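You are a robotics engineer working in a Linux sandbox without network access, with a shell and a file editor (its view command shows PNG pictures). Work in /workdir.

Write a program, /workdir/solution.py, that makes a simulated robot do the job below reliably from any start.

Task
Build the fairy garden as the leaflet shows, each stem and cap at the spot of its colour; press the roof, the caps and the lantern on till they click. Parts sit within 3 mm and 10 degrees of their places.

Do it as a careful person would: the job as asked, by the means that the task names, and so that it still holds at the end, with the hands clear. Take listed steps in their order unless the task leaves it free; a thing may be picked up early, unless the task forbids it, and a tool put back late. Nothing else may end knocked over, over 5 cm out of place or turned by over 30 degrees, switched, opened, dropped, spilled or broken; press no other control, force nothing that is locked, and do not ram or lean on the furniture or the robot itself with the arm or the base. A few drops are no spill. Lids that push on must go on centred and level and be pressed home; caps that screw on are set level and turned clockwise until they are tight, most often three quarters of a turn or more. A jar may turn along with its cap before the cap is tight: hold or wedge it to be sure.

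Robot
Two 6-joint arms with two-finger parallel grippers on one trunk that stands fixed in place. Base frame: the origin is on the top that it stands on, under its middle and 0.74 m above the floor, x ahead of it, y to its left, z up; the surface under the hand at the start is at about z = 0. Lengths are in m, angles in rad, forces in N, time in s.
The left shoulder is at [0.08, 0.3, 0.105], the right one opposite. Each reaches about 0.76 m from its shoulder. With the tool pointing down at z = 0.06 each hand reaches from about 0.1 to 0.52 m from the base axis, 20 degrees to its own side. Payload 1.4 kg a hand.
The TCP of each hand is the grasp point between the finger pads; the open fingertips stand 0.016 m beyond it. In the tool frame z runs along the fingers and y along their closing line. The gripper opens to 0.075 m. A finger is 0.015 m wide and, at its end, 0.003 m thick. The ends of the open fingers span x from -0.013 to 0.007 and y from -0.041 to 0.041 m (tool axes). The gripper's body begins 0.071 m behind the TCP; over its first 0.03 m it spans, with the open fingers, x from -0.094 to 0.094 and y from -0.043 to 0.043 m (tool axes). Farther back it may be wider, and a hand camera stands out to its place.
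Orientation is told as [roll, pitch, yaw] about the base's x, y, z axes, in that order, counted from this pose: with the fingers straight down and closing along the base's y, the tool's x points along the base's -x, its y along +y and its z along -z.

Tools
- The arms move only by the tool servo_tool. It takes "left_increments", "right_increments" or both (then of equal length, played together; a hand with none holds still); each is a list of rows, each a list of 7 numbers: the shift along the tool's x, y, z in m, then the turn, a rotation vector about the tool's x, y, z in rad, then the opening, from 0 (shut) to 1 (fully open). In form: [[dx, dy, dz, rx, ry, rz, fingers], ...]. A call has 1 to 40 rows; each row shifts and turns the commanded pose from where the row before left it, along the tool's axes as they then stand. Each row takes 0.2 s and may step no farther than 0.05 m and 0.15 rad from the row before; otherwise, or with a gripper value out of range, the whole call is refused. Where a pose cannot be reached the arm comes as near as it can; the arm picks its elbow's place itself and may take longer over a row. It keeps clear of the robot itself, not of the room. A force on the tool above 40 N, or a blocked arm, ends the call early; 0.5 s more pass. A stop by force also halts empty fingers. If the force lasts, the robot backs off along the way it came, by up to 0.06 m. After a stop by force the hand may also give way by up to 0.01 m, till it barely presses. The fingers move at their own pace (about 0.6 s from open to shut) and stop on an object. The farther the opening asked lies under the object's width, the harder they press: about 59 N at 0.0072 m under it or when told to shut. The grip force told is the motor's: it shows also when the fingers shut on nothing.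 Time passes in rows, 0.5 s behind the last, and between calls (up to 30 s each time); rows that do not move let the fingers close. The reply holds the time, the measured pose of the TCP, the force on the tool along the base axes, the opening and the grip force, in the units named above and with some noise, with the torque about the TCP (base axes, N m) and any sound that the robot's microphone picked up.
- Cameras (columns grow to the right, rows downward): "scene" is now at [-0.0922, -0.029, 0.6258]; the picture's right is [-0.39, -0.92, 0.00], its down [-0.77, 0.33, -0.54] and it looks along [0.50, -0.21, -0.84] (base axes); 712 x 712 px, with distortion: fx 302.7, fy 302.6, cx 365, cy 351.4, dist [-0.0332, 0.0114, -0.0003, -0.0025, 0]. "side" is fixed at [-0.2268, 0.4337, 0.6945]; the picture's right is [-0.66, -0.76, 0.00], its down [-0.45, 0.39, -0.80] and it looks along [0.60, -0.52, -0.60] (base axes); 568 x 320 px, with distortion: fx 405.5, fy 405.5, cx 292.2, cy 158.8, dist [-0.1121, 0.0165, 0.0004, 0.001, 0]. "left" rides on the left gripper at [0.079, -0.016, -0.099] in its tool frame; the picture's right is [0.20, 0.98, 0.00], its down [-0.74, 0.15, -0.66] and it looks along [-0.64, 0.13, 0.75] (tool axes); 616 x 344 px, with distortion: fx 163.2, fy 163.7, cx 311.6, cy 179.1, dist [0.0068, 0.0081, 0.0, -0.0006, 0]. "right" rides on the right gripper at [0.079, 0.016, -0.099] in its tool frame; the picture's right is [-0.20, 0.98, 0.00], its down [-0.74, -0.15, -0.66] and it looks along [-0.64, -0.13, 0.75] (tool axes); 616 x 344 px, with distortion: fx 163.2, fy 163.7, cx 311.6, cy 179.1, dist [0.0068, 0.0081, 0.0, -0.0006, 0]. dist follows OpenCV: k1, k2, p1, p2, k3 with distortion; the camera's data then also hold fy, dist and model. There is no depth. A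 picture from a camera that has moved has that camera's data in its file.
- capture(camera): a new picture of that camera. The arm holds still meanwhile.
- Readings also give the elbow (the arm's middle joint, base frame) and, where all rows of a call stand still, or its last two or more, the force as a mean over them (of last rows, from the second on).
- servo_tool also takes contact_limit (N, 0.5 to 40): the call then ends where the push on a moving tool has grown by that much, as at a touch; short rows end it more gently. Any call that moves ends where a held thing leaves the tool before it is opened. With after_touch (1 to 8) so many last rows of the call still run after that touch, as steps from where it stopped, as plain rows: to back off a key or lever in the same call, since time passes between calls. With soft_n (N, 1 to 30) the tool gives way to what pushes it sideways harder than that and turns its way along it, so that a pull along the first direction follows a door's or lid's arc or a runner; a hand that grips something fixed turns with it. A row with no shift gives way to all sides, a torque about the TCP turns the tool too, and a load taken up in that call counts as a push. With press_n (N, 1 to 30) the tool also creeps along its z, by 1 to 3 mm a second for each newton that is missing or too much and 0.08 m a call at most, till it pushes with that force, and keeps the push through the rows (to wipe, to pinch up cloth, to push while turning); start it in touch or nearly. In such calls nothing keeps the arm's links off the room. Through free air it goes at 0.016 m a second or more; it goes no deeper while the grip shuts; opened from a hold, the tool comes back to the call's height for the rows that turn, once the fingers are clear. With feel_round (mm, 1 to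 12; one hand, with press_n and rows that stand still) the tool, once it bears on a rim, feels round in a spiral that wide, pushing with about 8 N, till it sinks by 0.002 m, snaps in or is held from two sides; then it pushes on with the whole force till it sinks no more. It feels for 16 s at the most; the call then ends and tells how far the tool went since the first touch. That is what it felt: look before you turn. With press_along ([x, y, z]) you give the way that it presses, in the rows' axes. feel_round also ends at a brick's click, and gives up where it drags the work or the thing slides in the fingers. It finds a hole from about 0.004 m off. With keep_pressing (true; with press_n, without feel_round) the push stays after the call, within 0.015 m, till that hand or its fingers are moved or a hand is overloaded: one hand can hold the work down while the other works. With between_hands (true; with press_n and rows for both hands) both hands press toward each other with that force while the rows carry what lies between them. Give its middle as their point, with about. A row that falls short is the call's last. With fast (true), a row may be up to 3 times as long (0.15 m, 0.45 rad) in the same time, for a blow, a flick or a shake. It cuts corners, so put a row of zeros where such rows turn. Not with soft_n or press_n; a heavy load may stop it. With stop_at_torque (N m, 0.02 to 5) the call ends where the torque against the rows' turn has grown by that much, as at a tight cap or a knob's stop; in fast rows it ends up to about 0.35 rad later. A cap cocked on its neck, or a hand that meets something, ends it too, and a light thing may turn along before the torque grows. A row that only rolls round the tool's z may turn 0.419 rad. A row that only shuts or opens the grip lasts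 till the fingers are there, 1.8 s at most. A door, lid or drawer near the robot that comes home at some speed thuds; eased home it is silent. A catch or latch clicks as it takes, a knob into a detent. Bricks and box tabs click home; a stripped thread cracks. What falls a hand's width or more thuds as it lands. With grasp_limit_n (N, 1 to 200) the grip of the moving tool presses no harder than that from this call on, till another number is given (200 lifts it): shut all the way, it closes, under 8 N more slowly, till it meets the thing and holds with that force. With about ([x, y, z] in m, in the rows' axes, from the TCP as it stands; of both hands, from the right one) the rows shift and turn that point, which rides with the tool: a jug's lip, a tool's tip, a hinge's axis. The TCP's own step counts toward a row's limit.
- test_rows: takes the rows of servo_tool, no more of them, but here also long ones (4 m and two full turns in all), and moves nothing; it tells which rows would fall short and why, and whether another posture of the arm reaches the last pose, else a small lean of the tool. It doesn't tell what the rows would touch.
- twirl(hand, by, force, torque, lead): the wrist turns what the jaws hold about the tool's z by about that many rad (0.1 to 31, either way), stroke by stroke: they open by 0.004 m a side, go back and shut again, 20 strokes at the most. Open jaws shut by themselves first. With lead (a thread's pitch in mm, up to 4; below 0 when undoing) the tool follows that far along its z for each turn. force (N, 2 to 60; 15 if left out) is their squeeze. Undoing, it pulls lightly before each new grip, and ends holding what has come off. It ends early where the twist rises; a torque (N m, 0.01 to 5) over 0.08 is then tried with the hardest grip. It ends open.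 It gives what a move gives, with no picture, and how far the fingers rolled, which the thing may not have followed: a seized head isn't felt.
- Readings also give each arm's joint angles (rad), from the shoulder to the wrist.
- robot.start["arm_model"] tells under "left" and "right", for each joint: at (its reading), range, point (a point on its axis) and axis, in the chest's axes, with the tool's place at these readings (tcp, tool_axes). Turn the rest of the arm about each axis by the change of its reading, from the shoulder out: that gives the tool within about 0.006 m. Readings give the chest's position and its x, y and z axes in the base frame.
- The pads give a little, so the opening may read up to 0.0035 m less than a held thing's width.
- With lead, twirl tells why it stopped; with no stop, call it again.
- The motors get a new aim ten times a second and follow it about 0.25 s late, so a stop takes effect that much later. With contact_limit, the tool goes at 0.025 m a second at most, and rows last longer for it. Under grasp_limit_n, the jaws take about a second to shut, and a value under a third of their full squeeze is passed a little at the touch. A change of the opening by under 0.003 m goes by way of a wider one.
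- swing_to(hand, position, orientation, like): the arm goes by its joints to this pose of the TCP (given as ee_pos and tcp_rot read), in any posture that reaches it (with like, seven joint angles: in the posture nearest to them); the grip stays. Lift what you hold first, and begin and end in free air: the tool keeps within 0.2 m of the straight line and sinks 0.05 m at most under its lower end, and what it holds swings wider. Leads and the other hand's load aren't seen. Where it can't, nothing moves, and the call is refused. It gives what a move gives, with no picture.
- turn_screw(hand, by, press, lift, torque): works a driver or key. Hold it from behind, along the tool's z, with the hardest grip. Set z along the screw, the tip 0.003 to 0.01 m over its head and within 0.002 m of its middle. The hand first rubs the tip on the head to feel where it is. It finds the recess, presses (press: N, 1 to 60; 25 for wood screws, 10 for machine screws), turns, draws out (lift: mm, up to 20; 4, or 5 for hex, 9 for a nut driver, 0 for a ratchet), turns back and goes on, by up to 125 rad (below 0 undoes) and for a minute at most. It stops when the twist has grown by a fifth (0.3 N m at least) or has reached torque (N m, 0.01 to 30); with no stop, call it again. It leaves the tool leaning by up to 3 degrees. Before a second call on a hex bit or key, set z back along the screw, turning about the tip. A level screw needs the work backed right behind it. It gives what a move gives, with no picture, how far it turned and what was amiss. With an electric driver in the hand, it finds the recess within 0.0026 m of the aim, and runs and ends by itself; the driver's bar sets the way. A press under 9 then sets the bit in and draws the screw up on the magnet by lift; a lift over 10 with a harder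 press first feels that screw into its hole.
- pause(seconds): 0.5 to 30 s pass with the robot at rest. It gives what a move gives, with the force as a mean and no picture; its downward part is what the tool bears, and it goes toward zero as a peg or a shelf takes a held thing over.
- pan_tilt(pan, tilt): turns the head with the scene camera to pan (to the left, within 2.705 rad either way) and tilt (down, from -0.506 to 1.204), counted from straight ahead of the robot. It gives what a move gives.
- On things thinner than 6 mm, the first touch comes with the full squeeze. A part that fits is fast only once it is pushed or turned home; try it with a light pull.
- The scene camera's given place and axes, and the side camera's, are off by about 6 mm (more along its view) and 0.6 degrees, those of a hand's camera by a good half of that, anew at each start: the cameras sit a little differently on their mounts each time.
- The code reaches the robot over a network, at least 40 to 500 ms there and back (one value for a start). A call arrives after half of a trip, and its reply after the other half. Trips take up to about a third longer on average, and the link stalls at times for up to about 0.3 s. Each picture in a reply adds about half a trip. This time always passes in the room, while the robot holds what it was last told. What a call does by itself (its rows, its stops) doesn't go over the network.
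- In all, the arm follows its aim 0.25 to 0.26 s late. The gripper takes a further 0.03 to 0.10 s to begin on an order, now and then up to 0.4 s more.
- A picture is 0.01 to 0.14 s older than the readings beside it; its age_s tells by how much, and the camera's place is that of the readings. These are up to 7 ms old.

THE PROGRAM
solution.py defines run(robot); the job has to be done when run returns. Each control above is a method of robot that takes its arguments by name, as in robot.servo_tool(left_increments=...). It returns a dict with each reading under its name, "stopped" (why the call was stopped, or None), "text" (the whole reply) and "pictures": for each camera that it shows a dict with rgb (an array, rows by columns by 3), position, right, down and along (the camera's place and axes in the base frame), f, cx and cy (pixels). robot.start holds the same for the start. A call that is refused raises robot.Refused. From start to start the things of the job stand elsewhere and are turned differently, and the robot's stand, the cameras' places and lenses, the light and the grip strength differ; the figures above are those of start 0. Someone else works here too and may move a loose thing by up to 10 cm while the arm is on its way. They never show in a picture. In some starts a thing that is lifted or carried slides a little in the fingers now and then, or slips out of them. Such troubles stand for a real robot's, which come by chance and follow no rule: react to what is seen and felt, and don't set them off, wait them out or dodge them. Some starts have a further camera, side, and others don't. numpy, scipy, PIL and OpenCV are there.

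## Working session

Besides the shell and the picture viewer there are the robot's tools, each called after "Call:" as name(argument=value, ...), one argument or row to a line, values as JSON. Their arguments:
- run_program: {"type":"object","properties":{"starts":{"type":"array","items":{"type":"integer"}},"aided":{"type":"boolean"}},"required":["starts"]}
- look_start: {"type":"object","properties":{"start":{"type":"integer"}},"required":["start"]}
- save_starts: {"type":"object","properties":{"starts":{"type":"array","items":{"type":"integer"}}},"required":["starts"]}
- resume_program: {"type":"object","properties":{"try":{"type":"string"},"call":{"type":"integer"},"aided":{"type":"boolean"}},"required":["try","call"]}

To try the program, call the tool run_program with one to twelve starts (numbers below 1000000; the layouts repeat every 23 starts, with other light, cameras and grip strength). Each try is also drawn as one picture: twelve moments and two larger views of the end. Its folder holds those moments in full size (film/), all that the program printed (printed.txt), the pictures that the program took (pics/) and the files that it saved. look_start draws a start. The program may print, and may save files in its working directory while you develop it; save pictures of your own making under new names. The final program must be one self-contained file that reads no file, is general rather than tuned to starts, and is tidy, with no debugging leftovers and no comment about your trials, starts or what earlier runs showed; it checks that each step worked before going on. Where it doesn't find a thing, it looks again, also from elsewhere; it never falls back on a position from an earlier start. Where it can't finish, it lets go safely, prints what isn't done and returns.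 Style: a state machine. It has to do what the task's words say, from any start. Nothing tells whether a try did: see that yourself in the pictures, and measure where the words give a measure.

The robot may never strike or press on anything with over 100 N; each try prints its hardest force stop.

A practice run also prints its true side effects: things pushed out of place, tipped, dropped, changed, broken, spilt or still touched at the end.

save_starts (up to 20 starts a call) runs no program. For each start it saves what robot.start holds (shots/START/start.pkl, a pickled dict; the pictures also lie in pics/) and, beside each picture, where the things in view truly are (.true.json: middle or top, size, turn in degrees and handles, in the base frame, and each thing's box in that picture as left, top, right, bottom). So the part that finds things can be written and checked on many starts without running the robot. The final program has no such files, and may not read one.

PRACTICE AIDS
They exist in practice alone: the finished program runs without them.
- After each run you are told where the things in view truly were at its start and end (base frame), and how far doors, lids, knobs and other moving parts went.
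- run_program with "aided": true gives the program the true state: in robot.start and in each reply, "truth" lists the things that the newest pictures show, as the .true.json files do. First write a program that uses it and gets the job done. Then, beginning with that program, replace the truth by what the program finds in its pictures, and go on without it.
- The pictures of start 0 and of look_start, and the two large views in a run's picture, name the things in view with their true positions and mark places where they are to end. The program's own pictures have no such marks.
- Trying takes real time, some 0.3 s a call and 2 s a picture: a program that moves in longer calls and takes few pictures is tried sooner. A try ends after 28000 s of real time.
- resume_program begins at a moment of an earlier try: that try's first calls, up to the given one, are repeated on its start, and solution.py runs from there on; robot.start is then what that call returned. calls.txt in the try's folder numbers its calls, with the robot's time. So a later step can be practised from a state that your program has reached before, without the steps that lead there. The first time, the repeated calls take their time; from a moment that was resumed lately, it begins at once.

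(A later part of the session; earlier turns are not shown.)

Call:
run_program(
  starts=[252,253,254,255,256,257,258,259,260,261,262,263],
)

```text
start 252: the program ran to its end; ended at 1259 s after 629 calls; force stops 0; side effects: none; picture: runs/036_start252/film.png
truly, at the start (base frame, m): garden base middle [0.271, -0.294, 0.015], turned -96.0 degrees; electric tea light middle [0.123, -0.134, 0.017], turned -98.0 degrees; lower storey middle [0.301, -0.078, 0.023], turned -81.0 degrees; upper storey middle [0.39, -0.09, 0.019], turned -82.0 degrees; chimney pot middle [0.433, -0.173, 0.01], turned -73.0 degrees; cottage door middle [0.226, 0.008, 0.025], turned -80.0 degrees; picket fence middle [0.265, 0.015, 0.021], turned -80.0 degrees; picket fence middle [0.305, 0.022, 0.021], turned -80.0 degrees; picket fence middle [0.344, 0.029, 0.021], turned -80.0 degrees; tall stem middle [0.372, -0.496, 0.03], turned -111.0 degrees; medium stem middle [0.384, -0.57, 0.023], turned -73.0 degrees; short stem middle [0.508, -0.557, 0.016], turned -83.0 degrees; lamp post middle [0.429, -0.455, 0.033], turned -59.0 degrees; tree stump middle [0.563, -0.532, 0.01], turned -100.0 degrees; little bridge middle [0.157, -0.563, 0.016], turned -110.0 degrees; cottage roof middle [0.493, 0.02, 0.032], turned -105.0 degrees
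truly, at the end (base frame, m): garden base middle [0.271, -0.294, 0.015], turned -96.0 degrees; electric tea light middle [0.314, -0.223, 0.037], turned -135.0 degrees; lower storey middle [0.314, -0.223, 0.043], turned -95.0 degrees; upper storey middle [0.314, -0.223, 0.078], turned -95.0 degrees; chimney pot middle [0.314, -0.223, 0.156], turned -51.0 degrees; cottage door middle [0.28, -0.219, 0.033], turned -96.0 degrees; picket fence middle [0.19, -0.347, 0.029], turned 83.0 degrees; picket fence middle [0.208, -0.185, 0.029], turned -96.0 degrees; picket fence middle [0.202, -0.24, 0.029], turned -96.0 degrees; tall stem middle [0.321, -0.352, 0.05], turned -100.0 degrees; medium stem middle [0.31, -0.411, 0.043], turned -51.0 degrees; short stem middle [0.253, -0.401, 0.036], turned -89.0 degrees; lamp post middle [0.253, -0.173, 0.053], turned 114.0 degrees; tree stump middle [0.199, -0.401, 0.03], turned -168.0 degrees; little bridge middle [0.237, -0.303, 0.029], turned 83.0 degrees; cottage roof middle [0.314, -0.223, 0.122], turned -126.0 degrees
the garden is built

start 253: the program ran to its end; ended at 1001 s after 638 calls; force stops 0; side effects: none; picture: runs/036_start253/film.png
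truly, at the start (base frame, m): garden base middle [0.327, -0.189, 0.015], turned -78.0 degrees; electric tea light middle [0.139, -0.073, 0.017], turned -102.0 degrees; lower storey middle [0.286, 0.013, 0.023], turned -90.0 degrees; upper storey middle [0.38, 0.015, 0.019], turned -90.0 degrees; chimney pot middle [0.44, 0.014, 0.01], turned -62.0 degrees; cottage door middle [0.213, 0.12, 0.025], turned -99.0 degrees; picket fence middle [0.253, 0.113, 0.021], turned -99.0 degrees; picket fence middle [0.292, 0.107, 0.021], turned -99.0 degrees; picket fence middle [0.332, 0.101, 0.021], turned -99.0 degrees; tall stem middle [0.38, -0.407, 0.03], turned -107.0 degrees; medium stem middle [0.406, -0.474, 0.023], turned -66.0 degrees; short stem middle [0.419, -0.525, 0.016], turned -106.0 degrees; lamp post middle [0.428, -0.388, 0.033], turned -85.0 degrees; tree stump middle [0.489, -0.52, 0.01], turned -89.0 degrees; little bridge middle [0.151, -0.373, 0.016], turned -98.0 degrees; cottage roof middle [0.462, 0.111, 0.032], turned -76.0 degrees
truly, at the end (base frame, m): garden base middle [0.327, -0.189, 0.015], turned -78.0 degrees; electric tea light middle [0.346, -0.109, 0.037], turned -136.0 degrees; lower storey middle [0.347, -0.109, 0.043], turned -78.0 degrees; upper storey middle [0.346, -0.109, 0.078], turned -77.0 degrees; chimney pot middle [0.346, -0.109, 0.156], turned -49.0 degrees; cottage door middle [0.313, -0.115, 0.033], turned -78.0 degrees; picket fence middle [0.245, -0.16, 0.029], turned -78.0 degrees; picket fence middle [0.266, -0.265, 0.029], turned 102.0 degrees; picket fence middle [0.233, -0.104, 0.029], turned -78.0 degrees; tall stem middle [0.392, -0.229, 0.05], turned -81.0 degrees; medium stem middle [0.4, -0.288,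 0.043], turned -40.0 degrees; short stem middle [0.343, -0.296, 0.036], turned -78.0 degrees; lamp post middle [0.273, -0.08, 0.053], turned 46.0 degrees; tree stump middle [0.291, -0.313, 0.03], turned -77.0 degrees; little bridge middle [0.298, -0.208, 0.029], turned -78.0 degrees; cottage roof middle [0.346, -0.109, 0.122], turned -94.0 degrees
the garden is built

start 254: the program ran to its end; ended at 1119 s after 649 calls; force stops 0; side effects: none; picture: runs/036_start254/film.png
truly, at the start (base frame, m): garden base middle [0.259, -0.284, 0.015], turned -91.0 degrees; electric tea light middle [0.182, -0.09, 0.017], turned -99.0 degrees; lower storey middle [0.28, -0.095, 0.023], turned -92.0 degrees; upper storey middle [0.361, -0.091, 0.019], turned -115.0 degrees; chimney pot middle [0.45, -0.098, 0.01], turned -93.0 degrees; cottage door middle [0.232, -0.001, 0.025], turned -81.0 degrees; picket fence middle [0.272, 0.005, 0.021], turned -81.0 degrees; picket fence middle [0.311, 0.011, 0.021], turned -81.0 degrees; picket fence middle [0.351, 0.017, 0.021], turned -81.0 degrees; tall stem middle [0.37, -0.489, 0.03], turned -127.0 degrees; medium stem middle [0.403, -0.535, 0.023], turned -95.0 degrees; short stem middle [0.362, -0.637, 0.016], turned -128.0 degrees; lamp post middle [0.423, -0.384, 0.033], turned -59.0 degrees; tree stump middle [0.497, -0.555, 0.01], turned -98.0 degrees; little bridge middle [0.109, -0.478, 0.016], turned -95.0 degrees; cottage roof middle [0.431, 0.023, 0.032], turned -96.0 degrees
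truly, at the end (base frame, m): garden base middle [0.259, -0.284, 0.015], turned -91.0 degrees; electric tea light middle [0.297, -0.209, 0.037], turned -130.0 degrees; lower storey middle [0.297, -0.21, 0.043], turned -89.0 degrees; upper storey middle [0.297, -0.21, 0.078], turned -90.0 degrees; chimney pot middle [0.297, -0.21, 0.156], turned -108.0 degrees; cottage door middle [0.262, -0.208, 0.033], turned -91.0 degrees; picket fence middle [0.187, -0.18, 0.029], turned -91.0 degrees; picket fence middle [0.186, -0.235, 0.029], turned -91.0 degrees; picket fence middle [0.183, -0.344, 0.029], turned 89.0 degrees; tall stem middle [0.314, -0.337, 0.05], turned -100.0 degrees; medium stem middle [0.308, -0.397, 0.043], turned -83.0 degrees; short stem middle [0.25, -0.391, 0.036], turned -84.0 degrees; lamp post middle [0.232, -0.165, 0.053], turned 61.0 degrees; tree stump middle [0.196, -0.396, 0.03], turned -130.0 degrees; little bridge middle [0.226, -0.294, 0.029], turned -91.0 degrees; cottage roof middle [0.297, -0.21, 0.122], turned -111.0 degrees
the garden is built

start 255: the program ran to its end; ended at 1093 s after 673 calls; force stops 0; side effects: none; picture: runs/036_start255/film.png
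truly, at the start (base frame, m): garden base middle [0.293, -0.344, 0.015], turned -86.0 degrees; electric tea light middle [0.208, -0.131, 0.017], turned -113.0 degrees; lower storey middle [0.287, -0.139, 0.023], turned -84.0 degrees; upper storey middle [0.391, -0.146, 0.019], turned -98.0 degrees; chimney pot middle [0.392, -0.056, 0.01], turned -92.0 degrees; cottage door middle [0.227, -0.044, 0.025], turned -94.0 degrees; picket fence middle [0.267, -0.046, 0.021], turned -94.0 degrees; picket fence middle [0.307, -0.049, 0.021], turned -94.0 degrees; picket fence middle [0.347, -0.051, 0.021], turned -94.0 degrees; tall stem middle [0.44, -0.43, 0.03], turned -64.0 degrees; medium stem middle [0.44, -0.495, 0.023], turned -98.0 degrees; short stem middle [0.393, -0.588, 0.016], turned -87.0 degrees; lamp post middle [0.501, -0.558, 0.033], turned -114.0 degrees; tree stump middle [0.477, -0.692, 0.01], turned -127.0 degrees; little bridge middle [0.129, -0.518, 0.016], turned -68.0 degrees; cottage roof middle [0.471, -0.027, 0.032], turned -89.0 degrees
truly, at the end (base frame, m): garden base middle [0.293, -0.344, 0.015], turned -86.0 degrees; electric tea light middle [0.323, -0.266, 0.037], turned -169.0 degrees; lower storey middle [0.324, -0.267, 0.043], turned -84.0 degrees; upper storey middle [0.323, -0.266, 0.078], turned -86.0 degrees; chimney pot middle [0.324, -0.266, 0.156], turned -115.0 degrees; cottage door middle [0.289, -0.27, 0.033], turned -86.0 degrees; picket fence middle [0.216, -0.304, 0.029], turned 94.0 degrees; picket fence middle [0.223, -0.411, 0.029], turned 94.0 degrees; picket fence middle [0.212, -0.247, 0.029], turned -86.0 degrees; tall stem middle [0.353, -0.392, 0.05], turned -60.0 degrees; medium stem middle [0.353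, -0.452, 0.043], turned -95.0 degrees; short stem middle [0.294, -0.452, 0.036], turned -67.0 degrees; lamp post middle [0.255, -0.229, 0.053], turned -95.0 degrees; tree stump middle [0.241, -0.462, 0.03], turned -108.0 degrees; little bridge middle [0.262, -0.358, 0.029], turned -86.0 degrees; cottage roof middle [0.323, -0.266, 0.122], turned -115.0 degrees
the garden is built

start 256: the program ran to its end; ended at 1290 s after 822 calls; force stops 0; side effects: none; picture: runs/036_start256/film.png
truly, at the start (base frame, m): garden base middle [0.307, -0.083, 0.015], turned -83.0 degrees; electric tea light middle [0.138, -0.017, 0.017], turned -118.0 degrees; lower storey middle [0.275, 0.122, 0.023], turned -88.0 degrees; upper storey middle [0.348, 0.14, 0.019], turned -91.0 degrees; chimney pot middle [0.474, 0.13, 0.01], turned -90.0 degrees; cottage door middle [0.161, 0.206, 0.025], turned -91.0 degrees; picket fence middle [0.201, 0.206, 0.021], turned -91.0 degrees; picket fence middle [0.241, 0.205, 0.021], turned -91.0 degrees; picket fence middle [0.281, 0.204, 0.021], turned -91.0 degrees; tall stem middle [0.463, -0.198, 0.03], turned -64.0 degrees; medium stem middle [0.315, -0.386, 0.023], turned -117.0 degrees; short stem middle [0.367, -0.431, 0.016], turned -81.0 degrees; lamp post middle [0.363, -0.347, 0.033], turned -126.0 degrees; tree stump middle [0.441, -0.422, 0.01], turned -64.0 degrees; little bridge middle [0.144, -0.355, 0.016], turned -115.0 degrees; cottage roof middle [0.545, 0.181, 0.032], turned -85.0 degrees
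truly, at the end (base frame, m): garden base middle [0.307, -0.083, 0.015], turned -83.0 degrees; electric tea light middle [0.333, -0.004, 0.037], turned -68.0 degrees; lower storey middle [0.335, -0.004, 0.043], turned -82.0 degrees; upper storey middle [0.334, -0.005, 0.078], turned 157.0 degrees; chimney pot middle [0.334, -0.005, 0.156], turned -125.0 degrees; cottage door middle [0.3, -0.009, 0.033], turned -83.0 degrees; picket fence middle [0.221, 0.009, 0.029], turned -83.0 degrees; picket fence middle [0.228, -0.047, 0.029], turned -82.0 degrees; picket fence middle [0.241, -0.154, 0.029], turned 98.0 degrees; tall stem middle [0.369, -0.128, 0.05], turned -56.0 degrees; medium stem middle [0.373, -0.188, 0.043], turned -96.0 degrees; short stem middle [0.315, -0.191, 0.036], turned -75.0 degrees; lamp post middle [0.263, 0.03, 0.053], turned 1.0 degrees; tree stump middle [0.262, -0.204, 0.03], turned -57.0 degrees; little bridge middle [0.277, -0.1, 0.029], turned 97.0 degrees; cottage roof middle [0.334, -0.005, 0.122], turned -125.0 degrees
upper storey: stopped in row 12 (left hand): the held thing left the tool; the commanded pose is now the measured one
the garden is built

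start 257: the program ran to its end; ended at 1241 s after 638 calls; force stops 0; side effects: none; picture: runs/036_start257/film.png
truly, at the start (base frame, m): garden base middle [0.347, -0.288, 0.015], turned -91.0 degrees; electric tea light middle [0.101, -0.147, 0.017], turned -118.0 degrees; lower storey middle [0.31, -0.101, 0.023], turned -89.0 degrees; upper storey middle [0.4, -0.097, 0.019], turned -79.0 degrees; chimney pot middle [0.457, -0.077, 0.01], turned -92.0 degrees; cottage door middle [0.205, 0.01, 0.025], turned -94.0 degrees; picket fence middle [0.244, 0.007, 0.021], turned -94.0 degrees; picket fence middle [0.284, 0.004, 0.021], turned -94.0 degrees; picket fence middle [0.324, 0.001, 0.021], turned -94.0 degrees; tall stem middle [0.265, -0.485, 0.03], turned -53.0 degrees; medium stem middle [0.362, -0.527, 0.023], turned -108.0 degrees; short stem middle [0.315, -0.577, 0.016], turned -114.0 degrees; lamp post middle [0.448, -0.492, 0.033], turned -107.0 degrees; tree stump middle [0.572, -0.584, 0.01], turned -122.0 degrees; little bridge middle [0.172, -0.522, 0.016], turned -77.0 degrees; cottage roof middle [0.436, 0.023, 0.032], turned -79.0 degrees
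truly, at the end (base frame, m): garden base middle [0.347, -0.288, 0.015], turned -91.0 degrees; electric tea light middle [0.385, -0.213, 0.037], turned -148.0 degrees; lower storey middle [0.385, -0.213, 0.043], turned -91.0 degrees; upper storey middle [0.384, -0.214, 0.078], turned -90.0 degrees; chimney pot middle [0.384, -0.214, 0.156], turned -107.0 degrees; cottage door middle [0.35, -0.213, 0.033], turned -91.0 degrees; picket fence middle [0.274, -0.185, 0.029], turned -91.0 degrees; picket fence middle [0.273, -0.241, 0.029], turned -91.0 degrees; picket fence middle [0.272, -0.348, 0.029], turned 89.0 degrees; tall stem middle [0.402, -0.341, 0.05], turned -8.0 degrees; medium stem middle [0.397, -0.401, 0.043], turned -93.0 degrees; short stem middle [0.339, -0.396, 0.036], turned -86.0 degrees; lamp post middle [0.319, -0.169, 0.053], turned -64.0 degrees; tree stump middle [0.285, -0.401, 0.03], turned -107.0 degrees; little bridge middle [0.315, -0.3, 0.029], turned 90.0 degrees; cottage roof middle [0.384, -0.214, 0.122], turned -110.0 degrees
the garden is built

start 258: the program ran to its end; ended at 1014 s after 671 calls; force stops 0; side effects: none; picture: runs/036_start258/film.png
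truly, at the start (base frame, m): garden base middle [0.346, -0.195, 0.015], turned -79.0 degrees; electric tea light middle [0.181, -0.082, 0.017], turned -85.0 degrees; lower storey middle [0.31, 0.056, 0.023], turned -91.0 degrees; upper storey middle [0.397, 0.025, 0.019], turned -99.0 degrees; chimney pot middle [0.405, 0.089, 0.01], turned -72.0 degrees; cottage door middle [0.131, 0.114, 0.025], turned -90.0 degrees; picket fence middle [0.171, 0.114, 0.021], turned -90.0 degrees; picket fence middle [0.211, 0.114, 0.021], turned -90.0 degrees; picket fence middle [0.251, 0.114, 0.021], turned -90.0 degrees; tall stem middle [0.386, -0.388, 0.03], turned -116.0 degrees; medium stem middle [0.343, -0.455, 0.023], turned -123.0 degrees; short stem middle [0.356, -0.509, 0.016], turned -88.0 degrees; lamp post middle [0.45, -0.411, 0.033], turned -98.0 degrees; tree stump middle [0.429, -0.505, 0.01], turned -63.0 degrees; little bridge middle [0.17, -0.401, 0.016], turned -77.0 degrees; cottage roof middle [0.542, 0.088, 0.032], turned -72.0 degrees
truly, at the end (base frame, m): garden base middle [0.346, -0.195, 0.015], turned -79.0 degrees; electric tea light middle [0.367, -0.115, 0.037], turned -119.0 degrees; lower storey middle [0.368, -0.114, 0.043], turned -77.0 degrees; upper storey middle [0.368, -0.114, 0.078], turned -78.0 degrees; chimney pot middle [0.368, -0.114, 0.156], turned -82.0 degrees; cottage door middle [0.334, -0.121, 0.033], turned -80.0 degrees; picket fence middle [0.265, -0.163, 0.029], turned -79.0 degrees; picket fence middle [0.255, -0.109, 0.029], turned -79.0 degrees; picket fence middle [0.285, -0.269, 0.029], turned 101.0 degrees; tall stem middle [0.411, -0.236, 0.05], turned -92.0 degrees; medium stem middle [0.418, -0.296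, 0.043], turned -97.0 degrees; short stem middle [0.361, -0.302, 0.036], turned -110.0 degrees; lamp post middle [0.295, -0.085, 0.053], turned -11.0 degrees; tree stump middle [0.308, -0.318, 0.03], turned -52.0 degrees; little bridge middle [0.317, -0.213, 0.029], turned -79.0 degrees; cottage roof middle [0.368, -0.114, 0.122], turned -92.0 degrees
the garden is built

start 259: the program ran to its end; ended at 1861 s after 1048 calls; force stops 0; side effects: none; picture: runs/036_start259/film.png
truly, at the start (base frame, m): garden base middle [0.288, -0.086, 0.015], turned -89.0 degrees; electric tea light middle [0.215, 0.094, 0.017], turned -98.0 degrees; lower storey middle [0.29, 0.115, 0.023], turned -56.0 degrees; upper storey middle [0.384, 0.108, 0.019], turned -109.0 degrees; chimney pot middle [0.43, 0.039, 0.01], turned -116.0 degrees; cottage door middle [0.196, 0.212, 0.025], turned -87.0 degrees; picket fence middle [0.236, 0.214, 0.021], turned -87.0 degrees; picket fence middle [0.276, 0.216, 0.021], turned -87.0 degrees; picket fence middle [0.316, 0.218, 0.021], turned -87.0 degrees; tall stem middle [0.433, -0.208, 0.03], turned -92.0 degrees; medium stem middle [0.401, -0.32, 0.023], turned -60.0 degrees; short stem middle [0.414, -0.453, 0.016], turned -95.0 degrees; lamp post middle [0.393, -0.271, 0.033], turned -64.0 degrees; tree stump middle [0.489, -0.432, 0.01], turned -54.0 degrees; little bridge middle [0.165, -0.355, 0.016], turned -65.0 degrees; cottage roof middle [0.442, 0.224, 0.032], turned -99.0 degrees
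truly, at the end (base frame, m): garden base middle [0.288, -0.086, 0.015], turned -89.0 degrees; electric tea light middle [0.323, -0.01, 0.037], turned -68.0 degrees; lower storey middle [0.324, -0.011, 0.043], turned -90.0 degrees; upper storey middle [0.324, -0.01, 0.078], turned -91.0 degrees; chimney pot middle [0.324, -0.01, 0.156], turned -143.0 degrees; cottage door middle [0.289, -0.012, 0.033], turned -89.0 degrees; picket fence middle [0.214, -0.041, 0.029], turned -89.0 degrees; picket fence middle [0.213, 0.015, 0.029], turned -89.0 degrees; picket fence middle [0.216, -0.15, 0.029], turned 91.0 degrees; tall stem middle [0.345, -0.137, 0.05], turned -76.0 degrees; medium stem middle [0.342, -0.198, 0.043], turned -44.0 degrees; short stem middle [0.284, -0.195, 0.036], turned 13.0 degrees; lamp post middle [0.256, 0.031, 0.053], turned 43.0 degrees; tree stump middle [0.23, -0.201, 0.03], turned -24.0 degrees; little bridge middle [0.256, -0.099, 0.029], turned -89.0 degrees; cottage roof middle [0.324, -0.01, 0.122], turned -142.0 degrees
the garden is built

start 260: the program ran to its end; ended at 992 s after 661 calls; force stops 0; side effects: none; picture: runs/036_start260/film.png
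truly, at the start (base frame, m): garden base middle [0.259, -0.336, 0.015], turned -93.0 degrees; electric tea light middle [0.152, -0.149, 0.017], turned -61.0 degrees; lower storey middle [0.288, -0.14, 0.023], turned -123.0 degrees; upper storey middle [0.452, -0.251, 0.019], turned -112.0 degrees; chimney pot middle [0.356, -0.15, 0.01], turned -93.0 degrees; cottage door middle [0.087, -0.059, 0.025], turned -71.0 degrees; picket fence middle [0.125, -0.046, 0.021], turned -71.0 degrees; picket fence middle [0.163, -0.033, 0.021], turned -71.0 degrees; picket fence middle [0.201, -0.02, 0.021], turned -71.0 degrees; tall stem middle [0.476, -0.473, 0.03], turned -80.0 degrees; medium stem middle [0.436, -0.487, 0.023], turned -96.0 degrees; short stem middle [0.465, -0.65, 0.016], turned -97.0 degrees; lamp post middle [0.481, -0.531, 0.033], turned -58.0 degrees; tree stump middle [0.445, -0.699, 0.01], turned -85.0 degrees; little bridge middle [0.33, -0.545, 0.016], turned -103.0 degrees; cottage roof middle [0.484, -0.025, 0.032], turned -86.0 degrees
truly, at the end (base frame, m): garden base middle [0.258, -0.357, 0.015], turned -93.0 degrees; electric tea light middle [0.298, -0.284, 0.037], turned -107.0 degrees; lower storey middle [0.298, -0.284, 0.043], turned -93.0 degrees; upper storey middle [0.298, -0.284, 0.078], turned -91.0 degrees; chimney pot middle [0.298, -0.284, 0.156], turned -110.0 degrees; cottage door middle [0.262, -0.283, 0.033], turned -93.0 degrees; picket fence middle [0.188, -0.252, 0.029], turned 87.0 degrees; picket fence middle [0.186, -0.308, 0.029], turned -93.0 degrees; picket fence middle [0.18, -0.415, 0.029], turned 87.0 degrees; tall stem middle [0.311, -0.412, 0.05], turned -84.0 degrees; medium stem middle [0.304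, -0.471, 0.043], turned -97.0 degrees; short stem middle [0.246, -0.464, 0.036], turned -101.0 degrees; lamp post middle [0.233, -0.238, 0.053], turned -65.0 degrees; tree stump middle [0.192, -0.468, 0.03], turned 95.0 degrees; little bridge middle [0.225, -0.368, 0.029], turned -93.0 degrees; cottage roof middle [0.298, -0.284, 0.122], turned -102.0 degrees
the garden is built

start 261: the program ran to its end; ended at 996 s after 615 calls; force stops 0; side effects: none; picture: runs/036_start261/film.png
truly, at the start (base frame, m): garden base middle [0.296, -0.247, 0.015], turned -84.0 degrees; electric tea light middle [0.08, -0.105, 0.017], turned -69.0 degrees; lower storey middle [0.239, -0.039, 0.023], turned -82.0 degrees; upper storey middle [0.316, 0.002, 0.019], turned -102.0 degrees; chimney pot middle [0.431, -0.028, 0.01], turned -110.0 degrees; cottage door middle [0.135, 0.047, 0.025], turned -90.0 degrees; picket fence middle [0.175, 0.047, 0.021], turned -90.0 degrees; picket fence middle [0.215, 0.047, 0.021], turned -90.0 degrees; picket fence middle [0.255, 0.047, 0.021], turned -90.0 degrees; tall stem middle [0.351, -0.432, 0.03], turned -68.0 degrees; medium stem middle [0.288, -0.438, 0.023], turned -79.0 degrees; short stem middle [0.327, -0.533, 0.016], turned -66.0 degrees; lamp post middle [0.409, -0.45, 0.033], turned -86.0 degrees; tree stump middle [0.413, -0.562, 0.01], turned -113.0 degrees; little bridge middle [0.066, -0.452, 0.016], turned -86.0 degrees; cottage roof middle [0.415, 0.057, 0.032], turned -76.0 degrees
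truly, at the end (base frame, m): garden base middle [0.296, -0.247, 0.015], turned -84.0 degrees; electric tea light middle [0.324, -0.169, 0.037], turned -123.0 degrees; lower storey middle [0.325, -0.168, 0.043], turned -82.0 degrees; upper storey middle [0.324, -0.169, 0.078], turned -82.0 degrees; chimney pot middle [0.324, -0.169, 0.156], turned -118.0 degrees; cottage door middle [0.29, -0.173, 0.033], turned -83.0 degrees; picket fence middle [0.218, -0.209, 0.029], turned -84.0 degrees; picket fence middle [0.229, -0.317, 0.029], turned 96.0 degrees; picket fence middle [0.212, -0.153, 0.029], turned -84.0 degrees; tall stem middle [0.357, -0.293, 0.05], turned -47.0 degrees; medium stem middle [0.36, -0.353, 0.043], turned -59.0 degrees; short stem middle [0.302, -0.355, 0.036], turned -58.0 degrees; lamp post middle [0.254, -0.133, 0.053], turned -24.0 degrees; tree stump middle [0.249, -0.367, 0.03], turned -139.0 degrees; little bridge middle [0.266, -0.262, 0.029], turned -84.0 degrees; cottage roof middle [0.324, -0.169, 0.122], turned -100.0 degrees
the garden is built

start 262: the program ran to its end; ended at 1262 s after 610 calls; force stops 0; side effects: none; picture: runs/036_start262/film.png
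truly, at the start (base frame, m): garden base middle [0.335, -0.39, 0.015], turned -90.0 degrees; electric tea light middle [0.141, -0.323, 0.017], turned -67.0 degrees; lower storey middle [0.297, -0.179, 0.023], turned -70.0 degrees; upper storey middle [0.38, -0.175, 0.019], turned -89.0 degrees; chimney pot middle [0.463, -0.183, 0.01], turned -86.0 degrees; cottage door middle [0.127, -0.092, 0.025], turned -84.0 degrees; picket fence middle [0.167, -0.088, 0.021], turned -84.0 degrees; picket fence middle [0.207, -0.084, 0.021], turned -84.0 degrees; picket fence middle [0.247, -0.079, 0.021], turned -84.0 degrees; tall stem middle [0.364, -0.588, 0.03], turned -82.0 degrees; medium stem middle [0.336, -0.689, 0.023], turned -104.0 degrees; short stem middle [0.257, -0.667, 0.016], turned -112.0 degrees; lamp post middle [0.439, -0.569, 0.033], turned -74.0 degrees; tree stump middle [0.528, -0.691, 0.01], turned -76.0 degrees; little bridge middle [0.129, -0.528, 0.016], turned -85.0 degrees; cottage roof middle [0.39, -0.072, 0.032], turned -92.0 degrees
truly, at the end (base frame, m): garden base middle [0.335, -0.39, 0.015], turned -90.0 degrees; electric tea light middle [0.371, -0.316, 0.037], turned 82.0 degrees; lower storey middle [0.371, -0.315, 0.043], turned -91.0 degrees; upper storey middle [0.37, -0.315, 0.078], turned -89.0 degrees; chimney pot middle [0.37, -0.315, 0.156], turned -103.0 degrees; cottage door middle [0.337, -0.315, 0.033], turned -90.0 degrees; picket fence middle [0.261, -0.289, 0.029], turned 90.0 degrees; picket fence middle [0.261, -0.452, 0.029], turned 90.0 degrees; picket fence middle [0.261, -0.344, 0.029], turned 90.0 degrees; tall stem middle [0.391, -0.442, 0.05], turned -67.0 degrees; medium stem middle [0.387, -0.502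, 0.043], turned -70.0 degrees; short stem middle [0.329, -0.498, 0.036], turned -97.0 degrees; lamp post middle [0.305, -0.273, 0.053], turned -43.0 degrees; tree stump middle [0.275, -0.504, 0.03], turned -77.0 degrees; little bridge middle [0.303, -0.403, 0.029], turned -90.0 degrees; cottage roof middle [0.37, -0.315, 0.122], turned -123.0 degrees
the garden is built

start 263: the program ran to its end; ended at 970 s after 655 calls; force stops 0; side effects: none; picture: runs/036_start263/film.png
truly, at the start (base frame, m): garden base middle [0.267, -0.284, 0.015], turned -93.0 degrees; electric tea light middle [0.102, -0.129, 0.017], turned -114.0 degrees; lower storey middle [0.278, -0.094, 0.023], turned -90.0 degrees; upper storey middle [0.393, -0.083, 0.019], turned -77.0 degrees; chimney pot middle [0.418, -0.203, 0.01], turned -100.0 degrees; cottage door middle [0.211, 0.0, 0.025], turned -86.0 degrees; picket fence middle [0.251, 0.002, 0.021], turned -86.0 degrees; picket fence middle [0.291, 0.005, 0.021], turned -86.0 degrees; picket fence middle [0.331, 0.008, 0.021], turned -86.0 degrees; tall stem middle [0.414, -0.37, 0.03], turned -124.0 degrees; medium stem middle [0.371, -0.497, 0.023], turned -68.0 degrees; short stem middle [0.369, -0.54, 0.016], turned -80.0 degrees; lamp post middle [0.478, -0.478, 0.033], turned -71.0 degrees; tree stump middle [0.456, -0.627, 0.01], turned -120.0 degrees; little bridge middle [0.11, -0.514, 0.016], turned -62.0 degrees; cottage roof middle [0.418, 0.02, 0.032], turned -89.0 degrees
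truly, at the end (base frame, m): garden base middle [0.267, -0.284, 0.015], turned -93.0 degrees; electric tea light middle [0.306, -0.211, 0.037], turned -148.0 degrees; lower storey middle [0.306, -0.211, 0.043], turned -92.0 degrees; upper storey middle [0.306, -0.211, 0.078], turned -91.0 degrees; chimney pot middle [0.306, -0.211, 0.156], turned -57.0 degrees; cottage door middle [0.271, -0.209, 0.033], turned -92.0 degrees; picket fence middle [0.19, -0.343, 0.029], turned 87.0 degrees; picket fence middle [0.195, -0.235, 0.029], turned -92.0 degrees; picket fence middle [0.197, -0.179, 0.029], turned -92.0 degrees; tall stem middle [0.32, -0.338, 0.05], turned -126.0 degrees; medium stem middle [0.314, -0.398, 0.043], turned -56.0 degrees; short stem middle [0.256, -0.392, 0.036], turned -67.0 degrees; lamp post middle [0.242, -0.165, 0.053], turned -72.0 degrees; tree stump middle [0.202, -0.395, 0.03], turned -109.0 degrees; little bridge middle [0.234, -0.294, 0.029], turned -92.0 degrees; cottage roof middle [0.306, -0.211, 0.122], turned -107.0 degrees
the garden is built
```

```bash
cd /workdir; ls runs/036_start252 runs/036_start252/film; cat runs/036_start256/printed.txt; cat dev/raw.py; python3 -c "
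import cv2,glob
for f in sorted(glob.glob('runs/036_start252/film/*'))[-3:]+['runs/036_start252/film.png']: print(f,cv2.imread(f).shape)"; grep -c -i click runs/036_start25*/calls.txt; tail -3 runs/036_start252/calls.txt | cut -c1-300; grep -n "def upper_storey_shape" -A12 src/36_kit.py
```

```text
runs/036_start252:
calls.txt
film
film.png
pics
printed.txt
solution.py

runs/036_start252/film:
00_0s.png
01_50s.png
02_83s.png
03_133s.png
04_208s.png
05_292s.png
06_451s.png
07_587s.png
08_727s.png
09_897s.png
10_1051s.png
11_1259s.png
upper storey: stopped in row 12 (left hand): the held thing left the tool; the commanded pose is now the measured one
the garden is built
# raw.py RUNDIR_SUFFIX names... -> dev/a.png
import sys,glob,cv2,numpy as np
d=sorted(glob.glob(f'/workdir/runs/*_start{sys.argv[1]}'))[-1]
ims=[]
for n in sys.argv[2:]:
    f=glob.glob(f'{d}/pics/{int(n):03d}_*.png')[0];im=cv2.imread(f)
    if im.shape[0]!=344: 
        im=im[100:444,60:676]
    im=im.copy();cv2.putText(im,f.split('/')[-1],(5,15),0,0.5,(0,0,255),1);ims.append(im)
while len(ims)%2: ims.append(ims[0]*0)
cv2.imwrite('/workdir/dev/a.png',np.vstack([np.hstack(ims[i:i+2]) for i in range(0,len(ims),2)]))
runs/036_start252/film/09_897s.png (400, 640, 3)
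runs/036_start252/film/10_1051s.png (400, 640, 3)
runs/036_start252/film/11_1259s.png (400, 640, 3)
runs/036_start252/film.png (1000, 1280, 3)
runs/036_start252/calls.txt:0
runs/036_start253/calls.txt:0
runs/036_start254/calls.txt:0
runs/036_start255/calls.txt:0
runs/036_start256/calls.txt:0
runs/036_start257/calls.txt:0
runs/036_start258/calls.txt:0
runs/036_start259/calls.txt:0
627 1254.2 s servo_tool
628 1254.6 s capture
629 1258.5 s servo_tool
39:def upper_storey_shape():
40-    return Shape(lathe(painted("pink", (17, 0), (20, 0), (21.4, 1.4)) + painted("pink collar", (21.4, 7))
41-                       + painted("pink", (25.7, 7), (23.8, 22), (23.3, 37), (17, 37))
42-                       + painted("pink inside", (17, 0)), 32), windows(23.4, 24, 0, 120, 240))
43-
44-
45-def roof_shape():
46-    return Shape(lathe(painted("cream", (0, 0), (16.4, 0), (16.4, 8.2))
47-                       + painted("red", (42.2, 8.2), (42, 12), (40.1, 18), (36.1, 24), (30.3, 30), (20, 36.3), (9.2, 39.5))
48-                       + painted("stone", (9.2, 56), (3, 56)) + peg(56, 8), 32))
49-
50-
51-def chimney_pot_shape():
```

View /workdir/runs/036_start256/film.png

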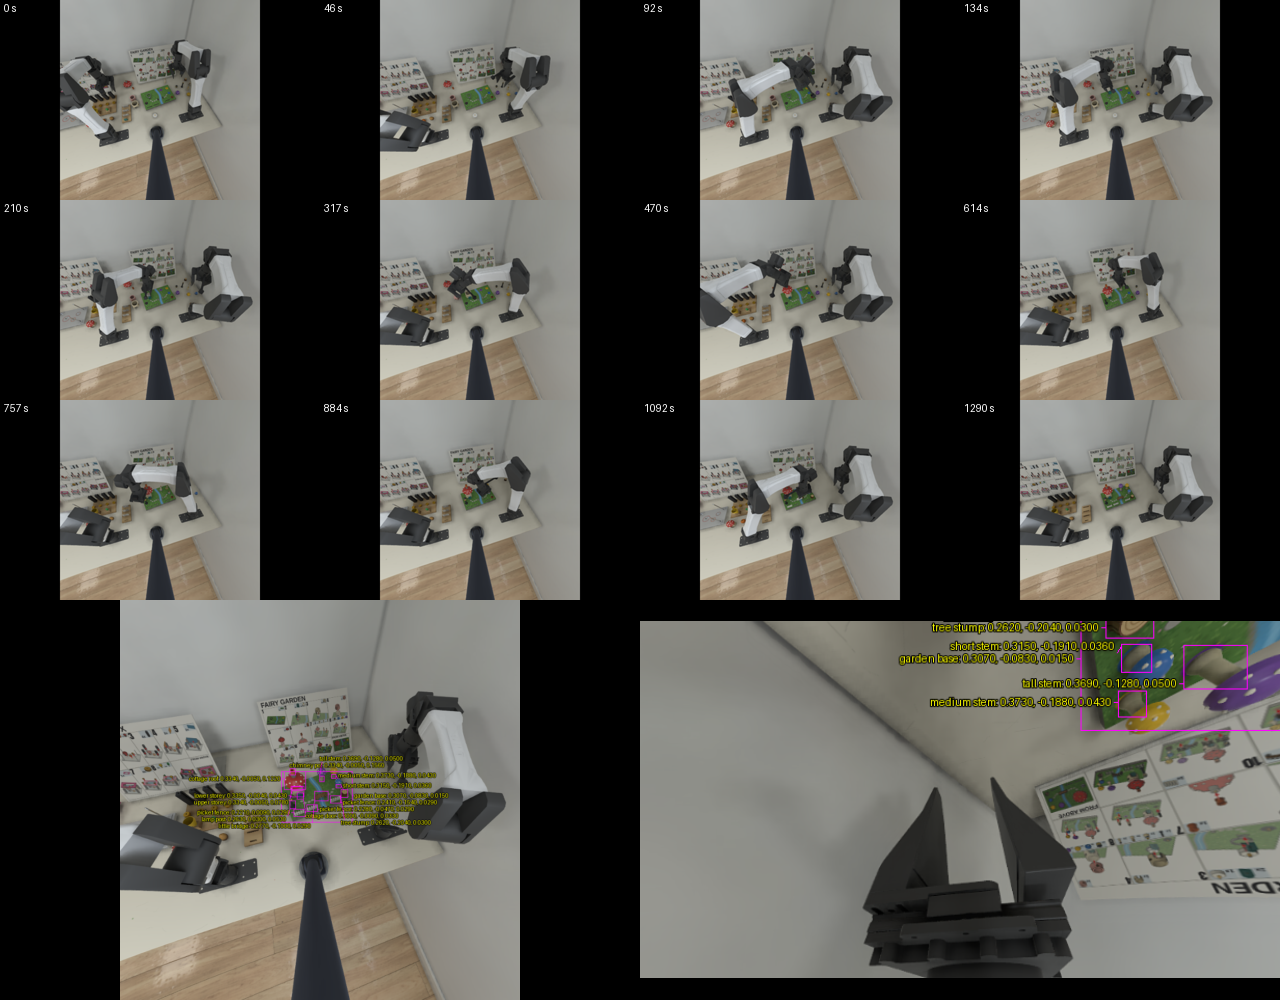

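```bash
cd /workdir/dev; cat > endpics.py <<'E'
import sys,glob,cv2,numpy as np
ims=[]
for d in sorted(glob.glob(f'../runs/{sys.argv[1]}_*')):
    fs=sorted(glob.glob(d+'/pics/*.png'),key=lambda f:int(f.split('/')[-1].split('_')[0]))[-4:];c=[]
    for f in fs:
        im=cv2.imread(f);b,g,r=cv2.split(im.astype(float));m=cv2.morphologyEx(np.uint8((g>1.25*r)&(g>1.4*b)),cv2.MORPH_CLOSE,np.ones((41,41)))
        n,l,st,ce=cv2.connectedComponentsWithStats(m)
        if n<2: continue
        k=1+st[1:,4].argmax();x,y,w,h,a=st[k];cx=int(np.clip(x+w/2,200,416))
        c.append((abs(y+h/2-130)+abs(x+w/2-308)*.5,cv2.resize(im[:270,cx-200:cx+200][::-1,::-1],(400,270))))
    for _,im in sorted(c,key=lambda e:e[0])[:2]:
        im=im.copy();cv2.putText(im,d[-3:],(5,15),0,.6,(0,0,255),2);ims.append(im)
while len(ims)%4: ims.append(ims[0]*0)
cv2.imwrite('a.png',np.vstack([np.hstack(ims[i:i+4]) for i in range(0,len(ims),4)]))
E
python3 endpics.py 036
cat > meas.py <<'E'
import numpy as np
# base; tea lower upper pot door f f f tall med short lamp stump bridge roof  (mm, mm, deg)
D={252:"271 -294 -96;314 -223 0;314 -223 -95;314 -223 -95;314 -223 0;280 -219 -96;190 -347 83;208 -185 -96;202 -240 -96;321 -352 0;310 -411 0;253 -401 0;253 -173 0;199 -401 0;237 -303 83;314 -223 0",
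253:"327 -189 -78;346 -109 0;347 -109 -78;346 -109 -77;346 -109 0;313 -115 -78;245 -160 -78;266 -265 102;233 -104 -78;392 -229 0;400 -288 0;343 -296 0;273 -80 0;291 -313 0;298 -208 -78;346 -109 0",
254:"259 -284 -91;297 -209 0;297 -210 -89;297 -210 -90;297 -210 0;262 -208 -91;187 -180 -91;186 -235 -91;183 -344 89;314 -337 0;308 -397 0;250 -391 0;232 -165 0;196 -396 0;226 -294 -91;297 -210 0",
255:"293 -344 -86;323 -266 0;324 -267 -84;323 -266 -86;324 -266 0;289 -270 -86;216 -304 94;223 -411 94;212 -247 -86;353 -392 0;353 -452 0;294 -452 0;255 -229 0;241 -462 0;262 -358 -86;323 -266 0",
256:"307 -83 -83;333 -4 0;335 -4 -82;334 -5 157;334 -5 0;300 -9 -83;221 9 -83;228 -47 -82;241 -154 98;369 -128 0;373 -188 0;315 -191 0;263 30 0;262 -204 0;277 -100 97;334 -5 0",
257:"347 -288 -91;385 -213 0;385 -213 -91;384 -214 -90;384 -214 0;350 -213 -91;274 -185 -91;273 -241 -91;272 -348 89;402 -341 0;397 -401 0;339 -396 0;319 -169 0;285 -401 0;315 -300 90;384 -214 0",
258:"346 -195 -79;367 -115 0;368 -114 -77;368 -114 -78;368 -114 0;334 -121 -80;265 -163 -79;255 -109 -79;285 -269 101;411 -236 0;418 -296 0;361 -302 0;295 -85 0;308 -318 0;317 -213 -79;368 -114 0",
259:"288 -86 -89;323 -10 0;324 -11 -90;324 -10 -91;324 -10 0;289 -12 -89;214 -41 -89;213 15 -89;216 -150 91;345 -137 0;342 -198 0;284 -195 0;256 31 0;230 -201 0;256 -99 -89;324 -10 0",
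260:"258 -357 -93;298 -284 0;298 -284 -93;298 -284 -91;298 -284 0;262 -283 -93;188 -252 87;186 -308 -93;180 -415 87;311 -412 0;304 -471 0;246 -464 0;233 -238 0;192 -468 0;225 -368 -93;298 -284 0",
261:"296 -247 -84;324 -169 0;325 -168 -82;324 -169 -82;324 -169 0;290 -173 -83;218 -209 -84;229 -317 96;212 -153 -84;357 -293 0;360 -353 0;302 -355 0;254 -133 0;249 -367 0;266 -262 -84;324 -169 0",
262:"335 -390 -90;371 -316 0;371 -315 -91;370 -315 -89;370 -315 0;337 -315 -90;261 -289 90;261 -452 90;261 -344 90;391 -442 0;387 -502 0;329 -498 0;305 -273 0;275 -504 0;303 -403 -90;370 -315 0",
263:"267 -284 -93;306 -211 0;306 -211 -92;306 -211 -91;306 -211 0;271 -209 -92;190 -343 87;195 -235 -92;197 -179 -92;320 -338 0;314 -398 0;256 -392 0;242 -165 0;202 -395 0;234 -294 -92;306 -211 0"}
def check(D):
    C=[(-75,36)];F=[(-102,-74),(-46,-74),(62,-74)]
    G=[(C,0),(C,360),(C,360),(C,0),([(-75,1.5)],360),(F,180),(F,180),(F,180),([(52,56)],0),([(112,52)],0),([(108,-6)],0),([(-118,-30)],0),([(114,-60)],0),([(12,-32)],180),(C,0)]
    for s,t in D.items():
        A=np.array([[float(v) for v in e.split()] for e in t.split(';')]);b=A[0];z=((A[1:,0]-b[0])+1j*(A[1:,1]-b[1]))*np.exp(-1j*np.radians(b[2]))
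        print(s,'worst offset %.1f mm'%max(min(abs(p-complex(*g)) for g in gs) for p,(gs,_) in zip(z,G)),'turns',[int((a-b[2]+P/2)%P-P/2) for a,(_,P) in zip(A[1:,2],G) if P])
if __name__=='__main__': check(D)
E
python3 meas.py
```

```text
252 worst offset 1.3 mm turns [1, 1, 0, -1, 0, 0, -1]
253 worst offset 1.5 mm turns [0, 1, 0, 0, 0, 0, 0]
254 worst offset 1.7 mm turns [2, 1, 0, 0, 0, 0, 0]
255 worst offset 1.0 mm turns [2, 0, 0, 0, 0, 0, 0]
256 worst offset 1.4 mm turns [1, -120, 0, 0, 1, 1, 0]
257 worst offset 0.9 mm turns [0, 1, 0, 0, 0, 0, 1]
258 worst offset 1.1 mm turns [2, 1, -1, 0, 0, 0, 0]
259 worst offset 1.5 mm turns [-1, -2, 0, 0, 0, 0, 0]
260 worst offset 1.6 mm turns [0, 2, 0, 0, 0, 0, 0]
261 worst offset 1.2 mm turns [2, 2, 1, 0, 0, 0, 0]
262 worst offset 1.0 mm turns [-1, 1, 0, 0, 0, 0, 0]
263 worst offset 1.6 mm turns [1, 2, 1, 0, 1, 1, 1]
```

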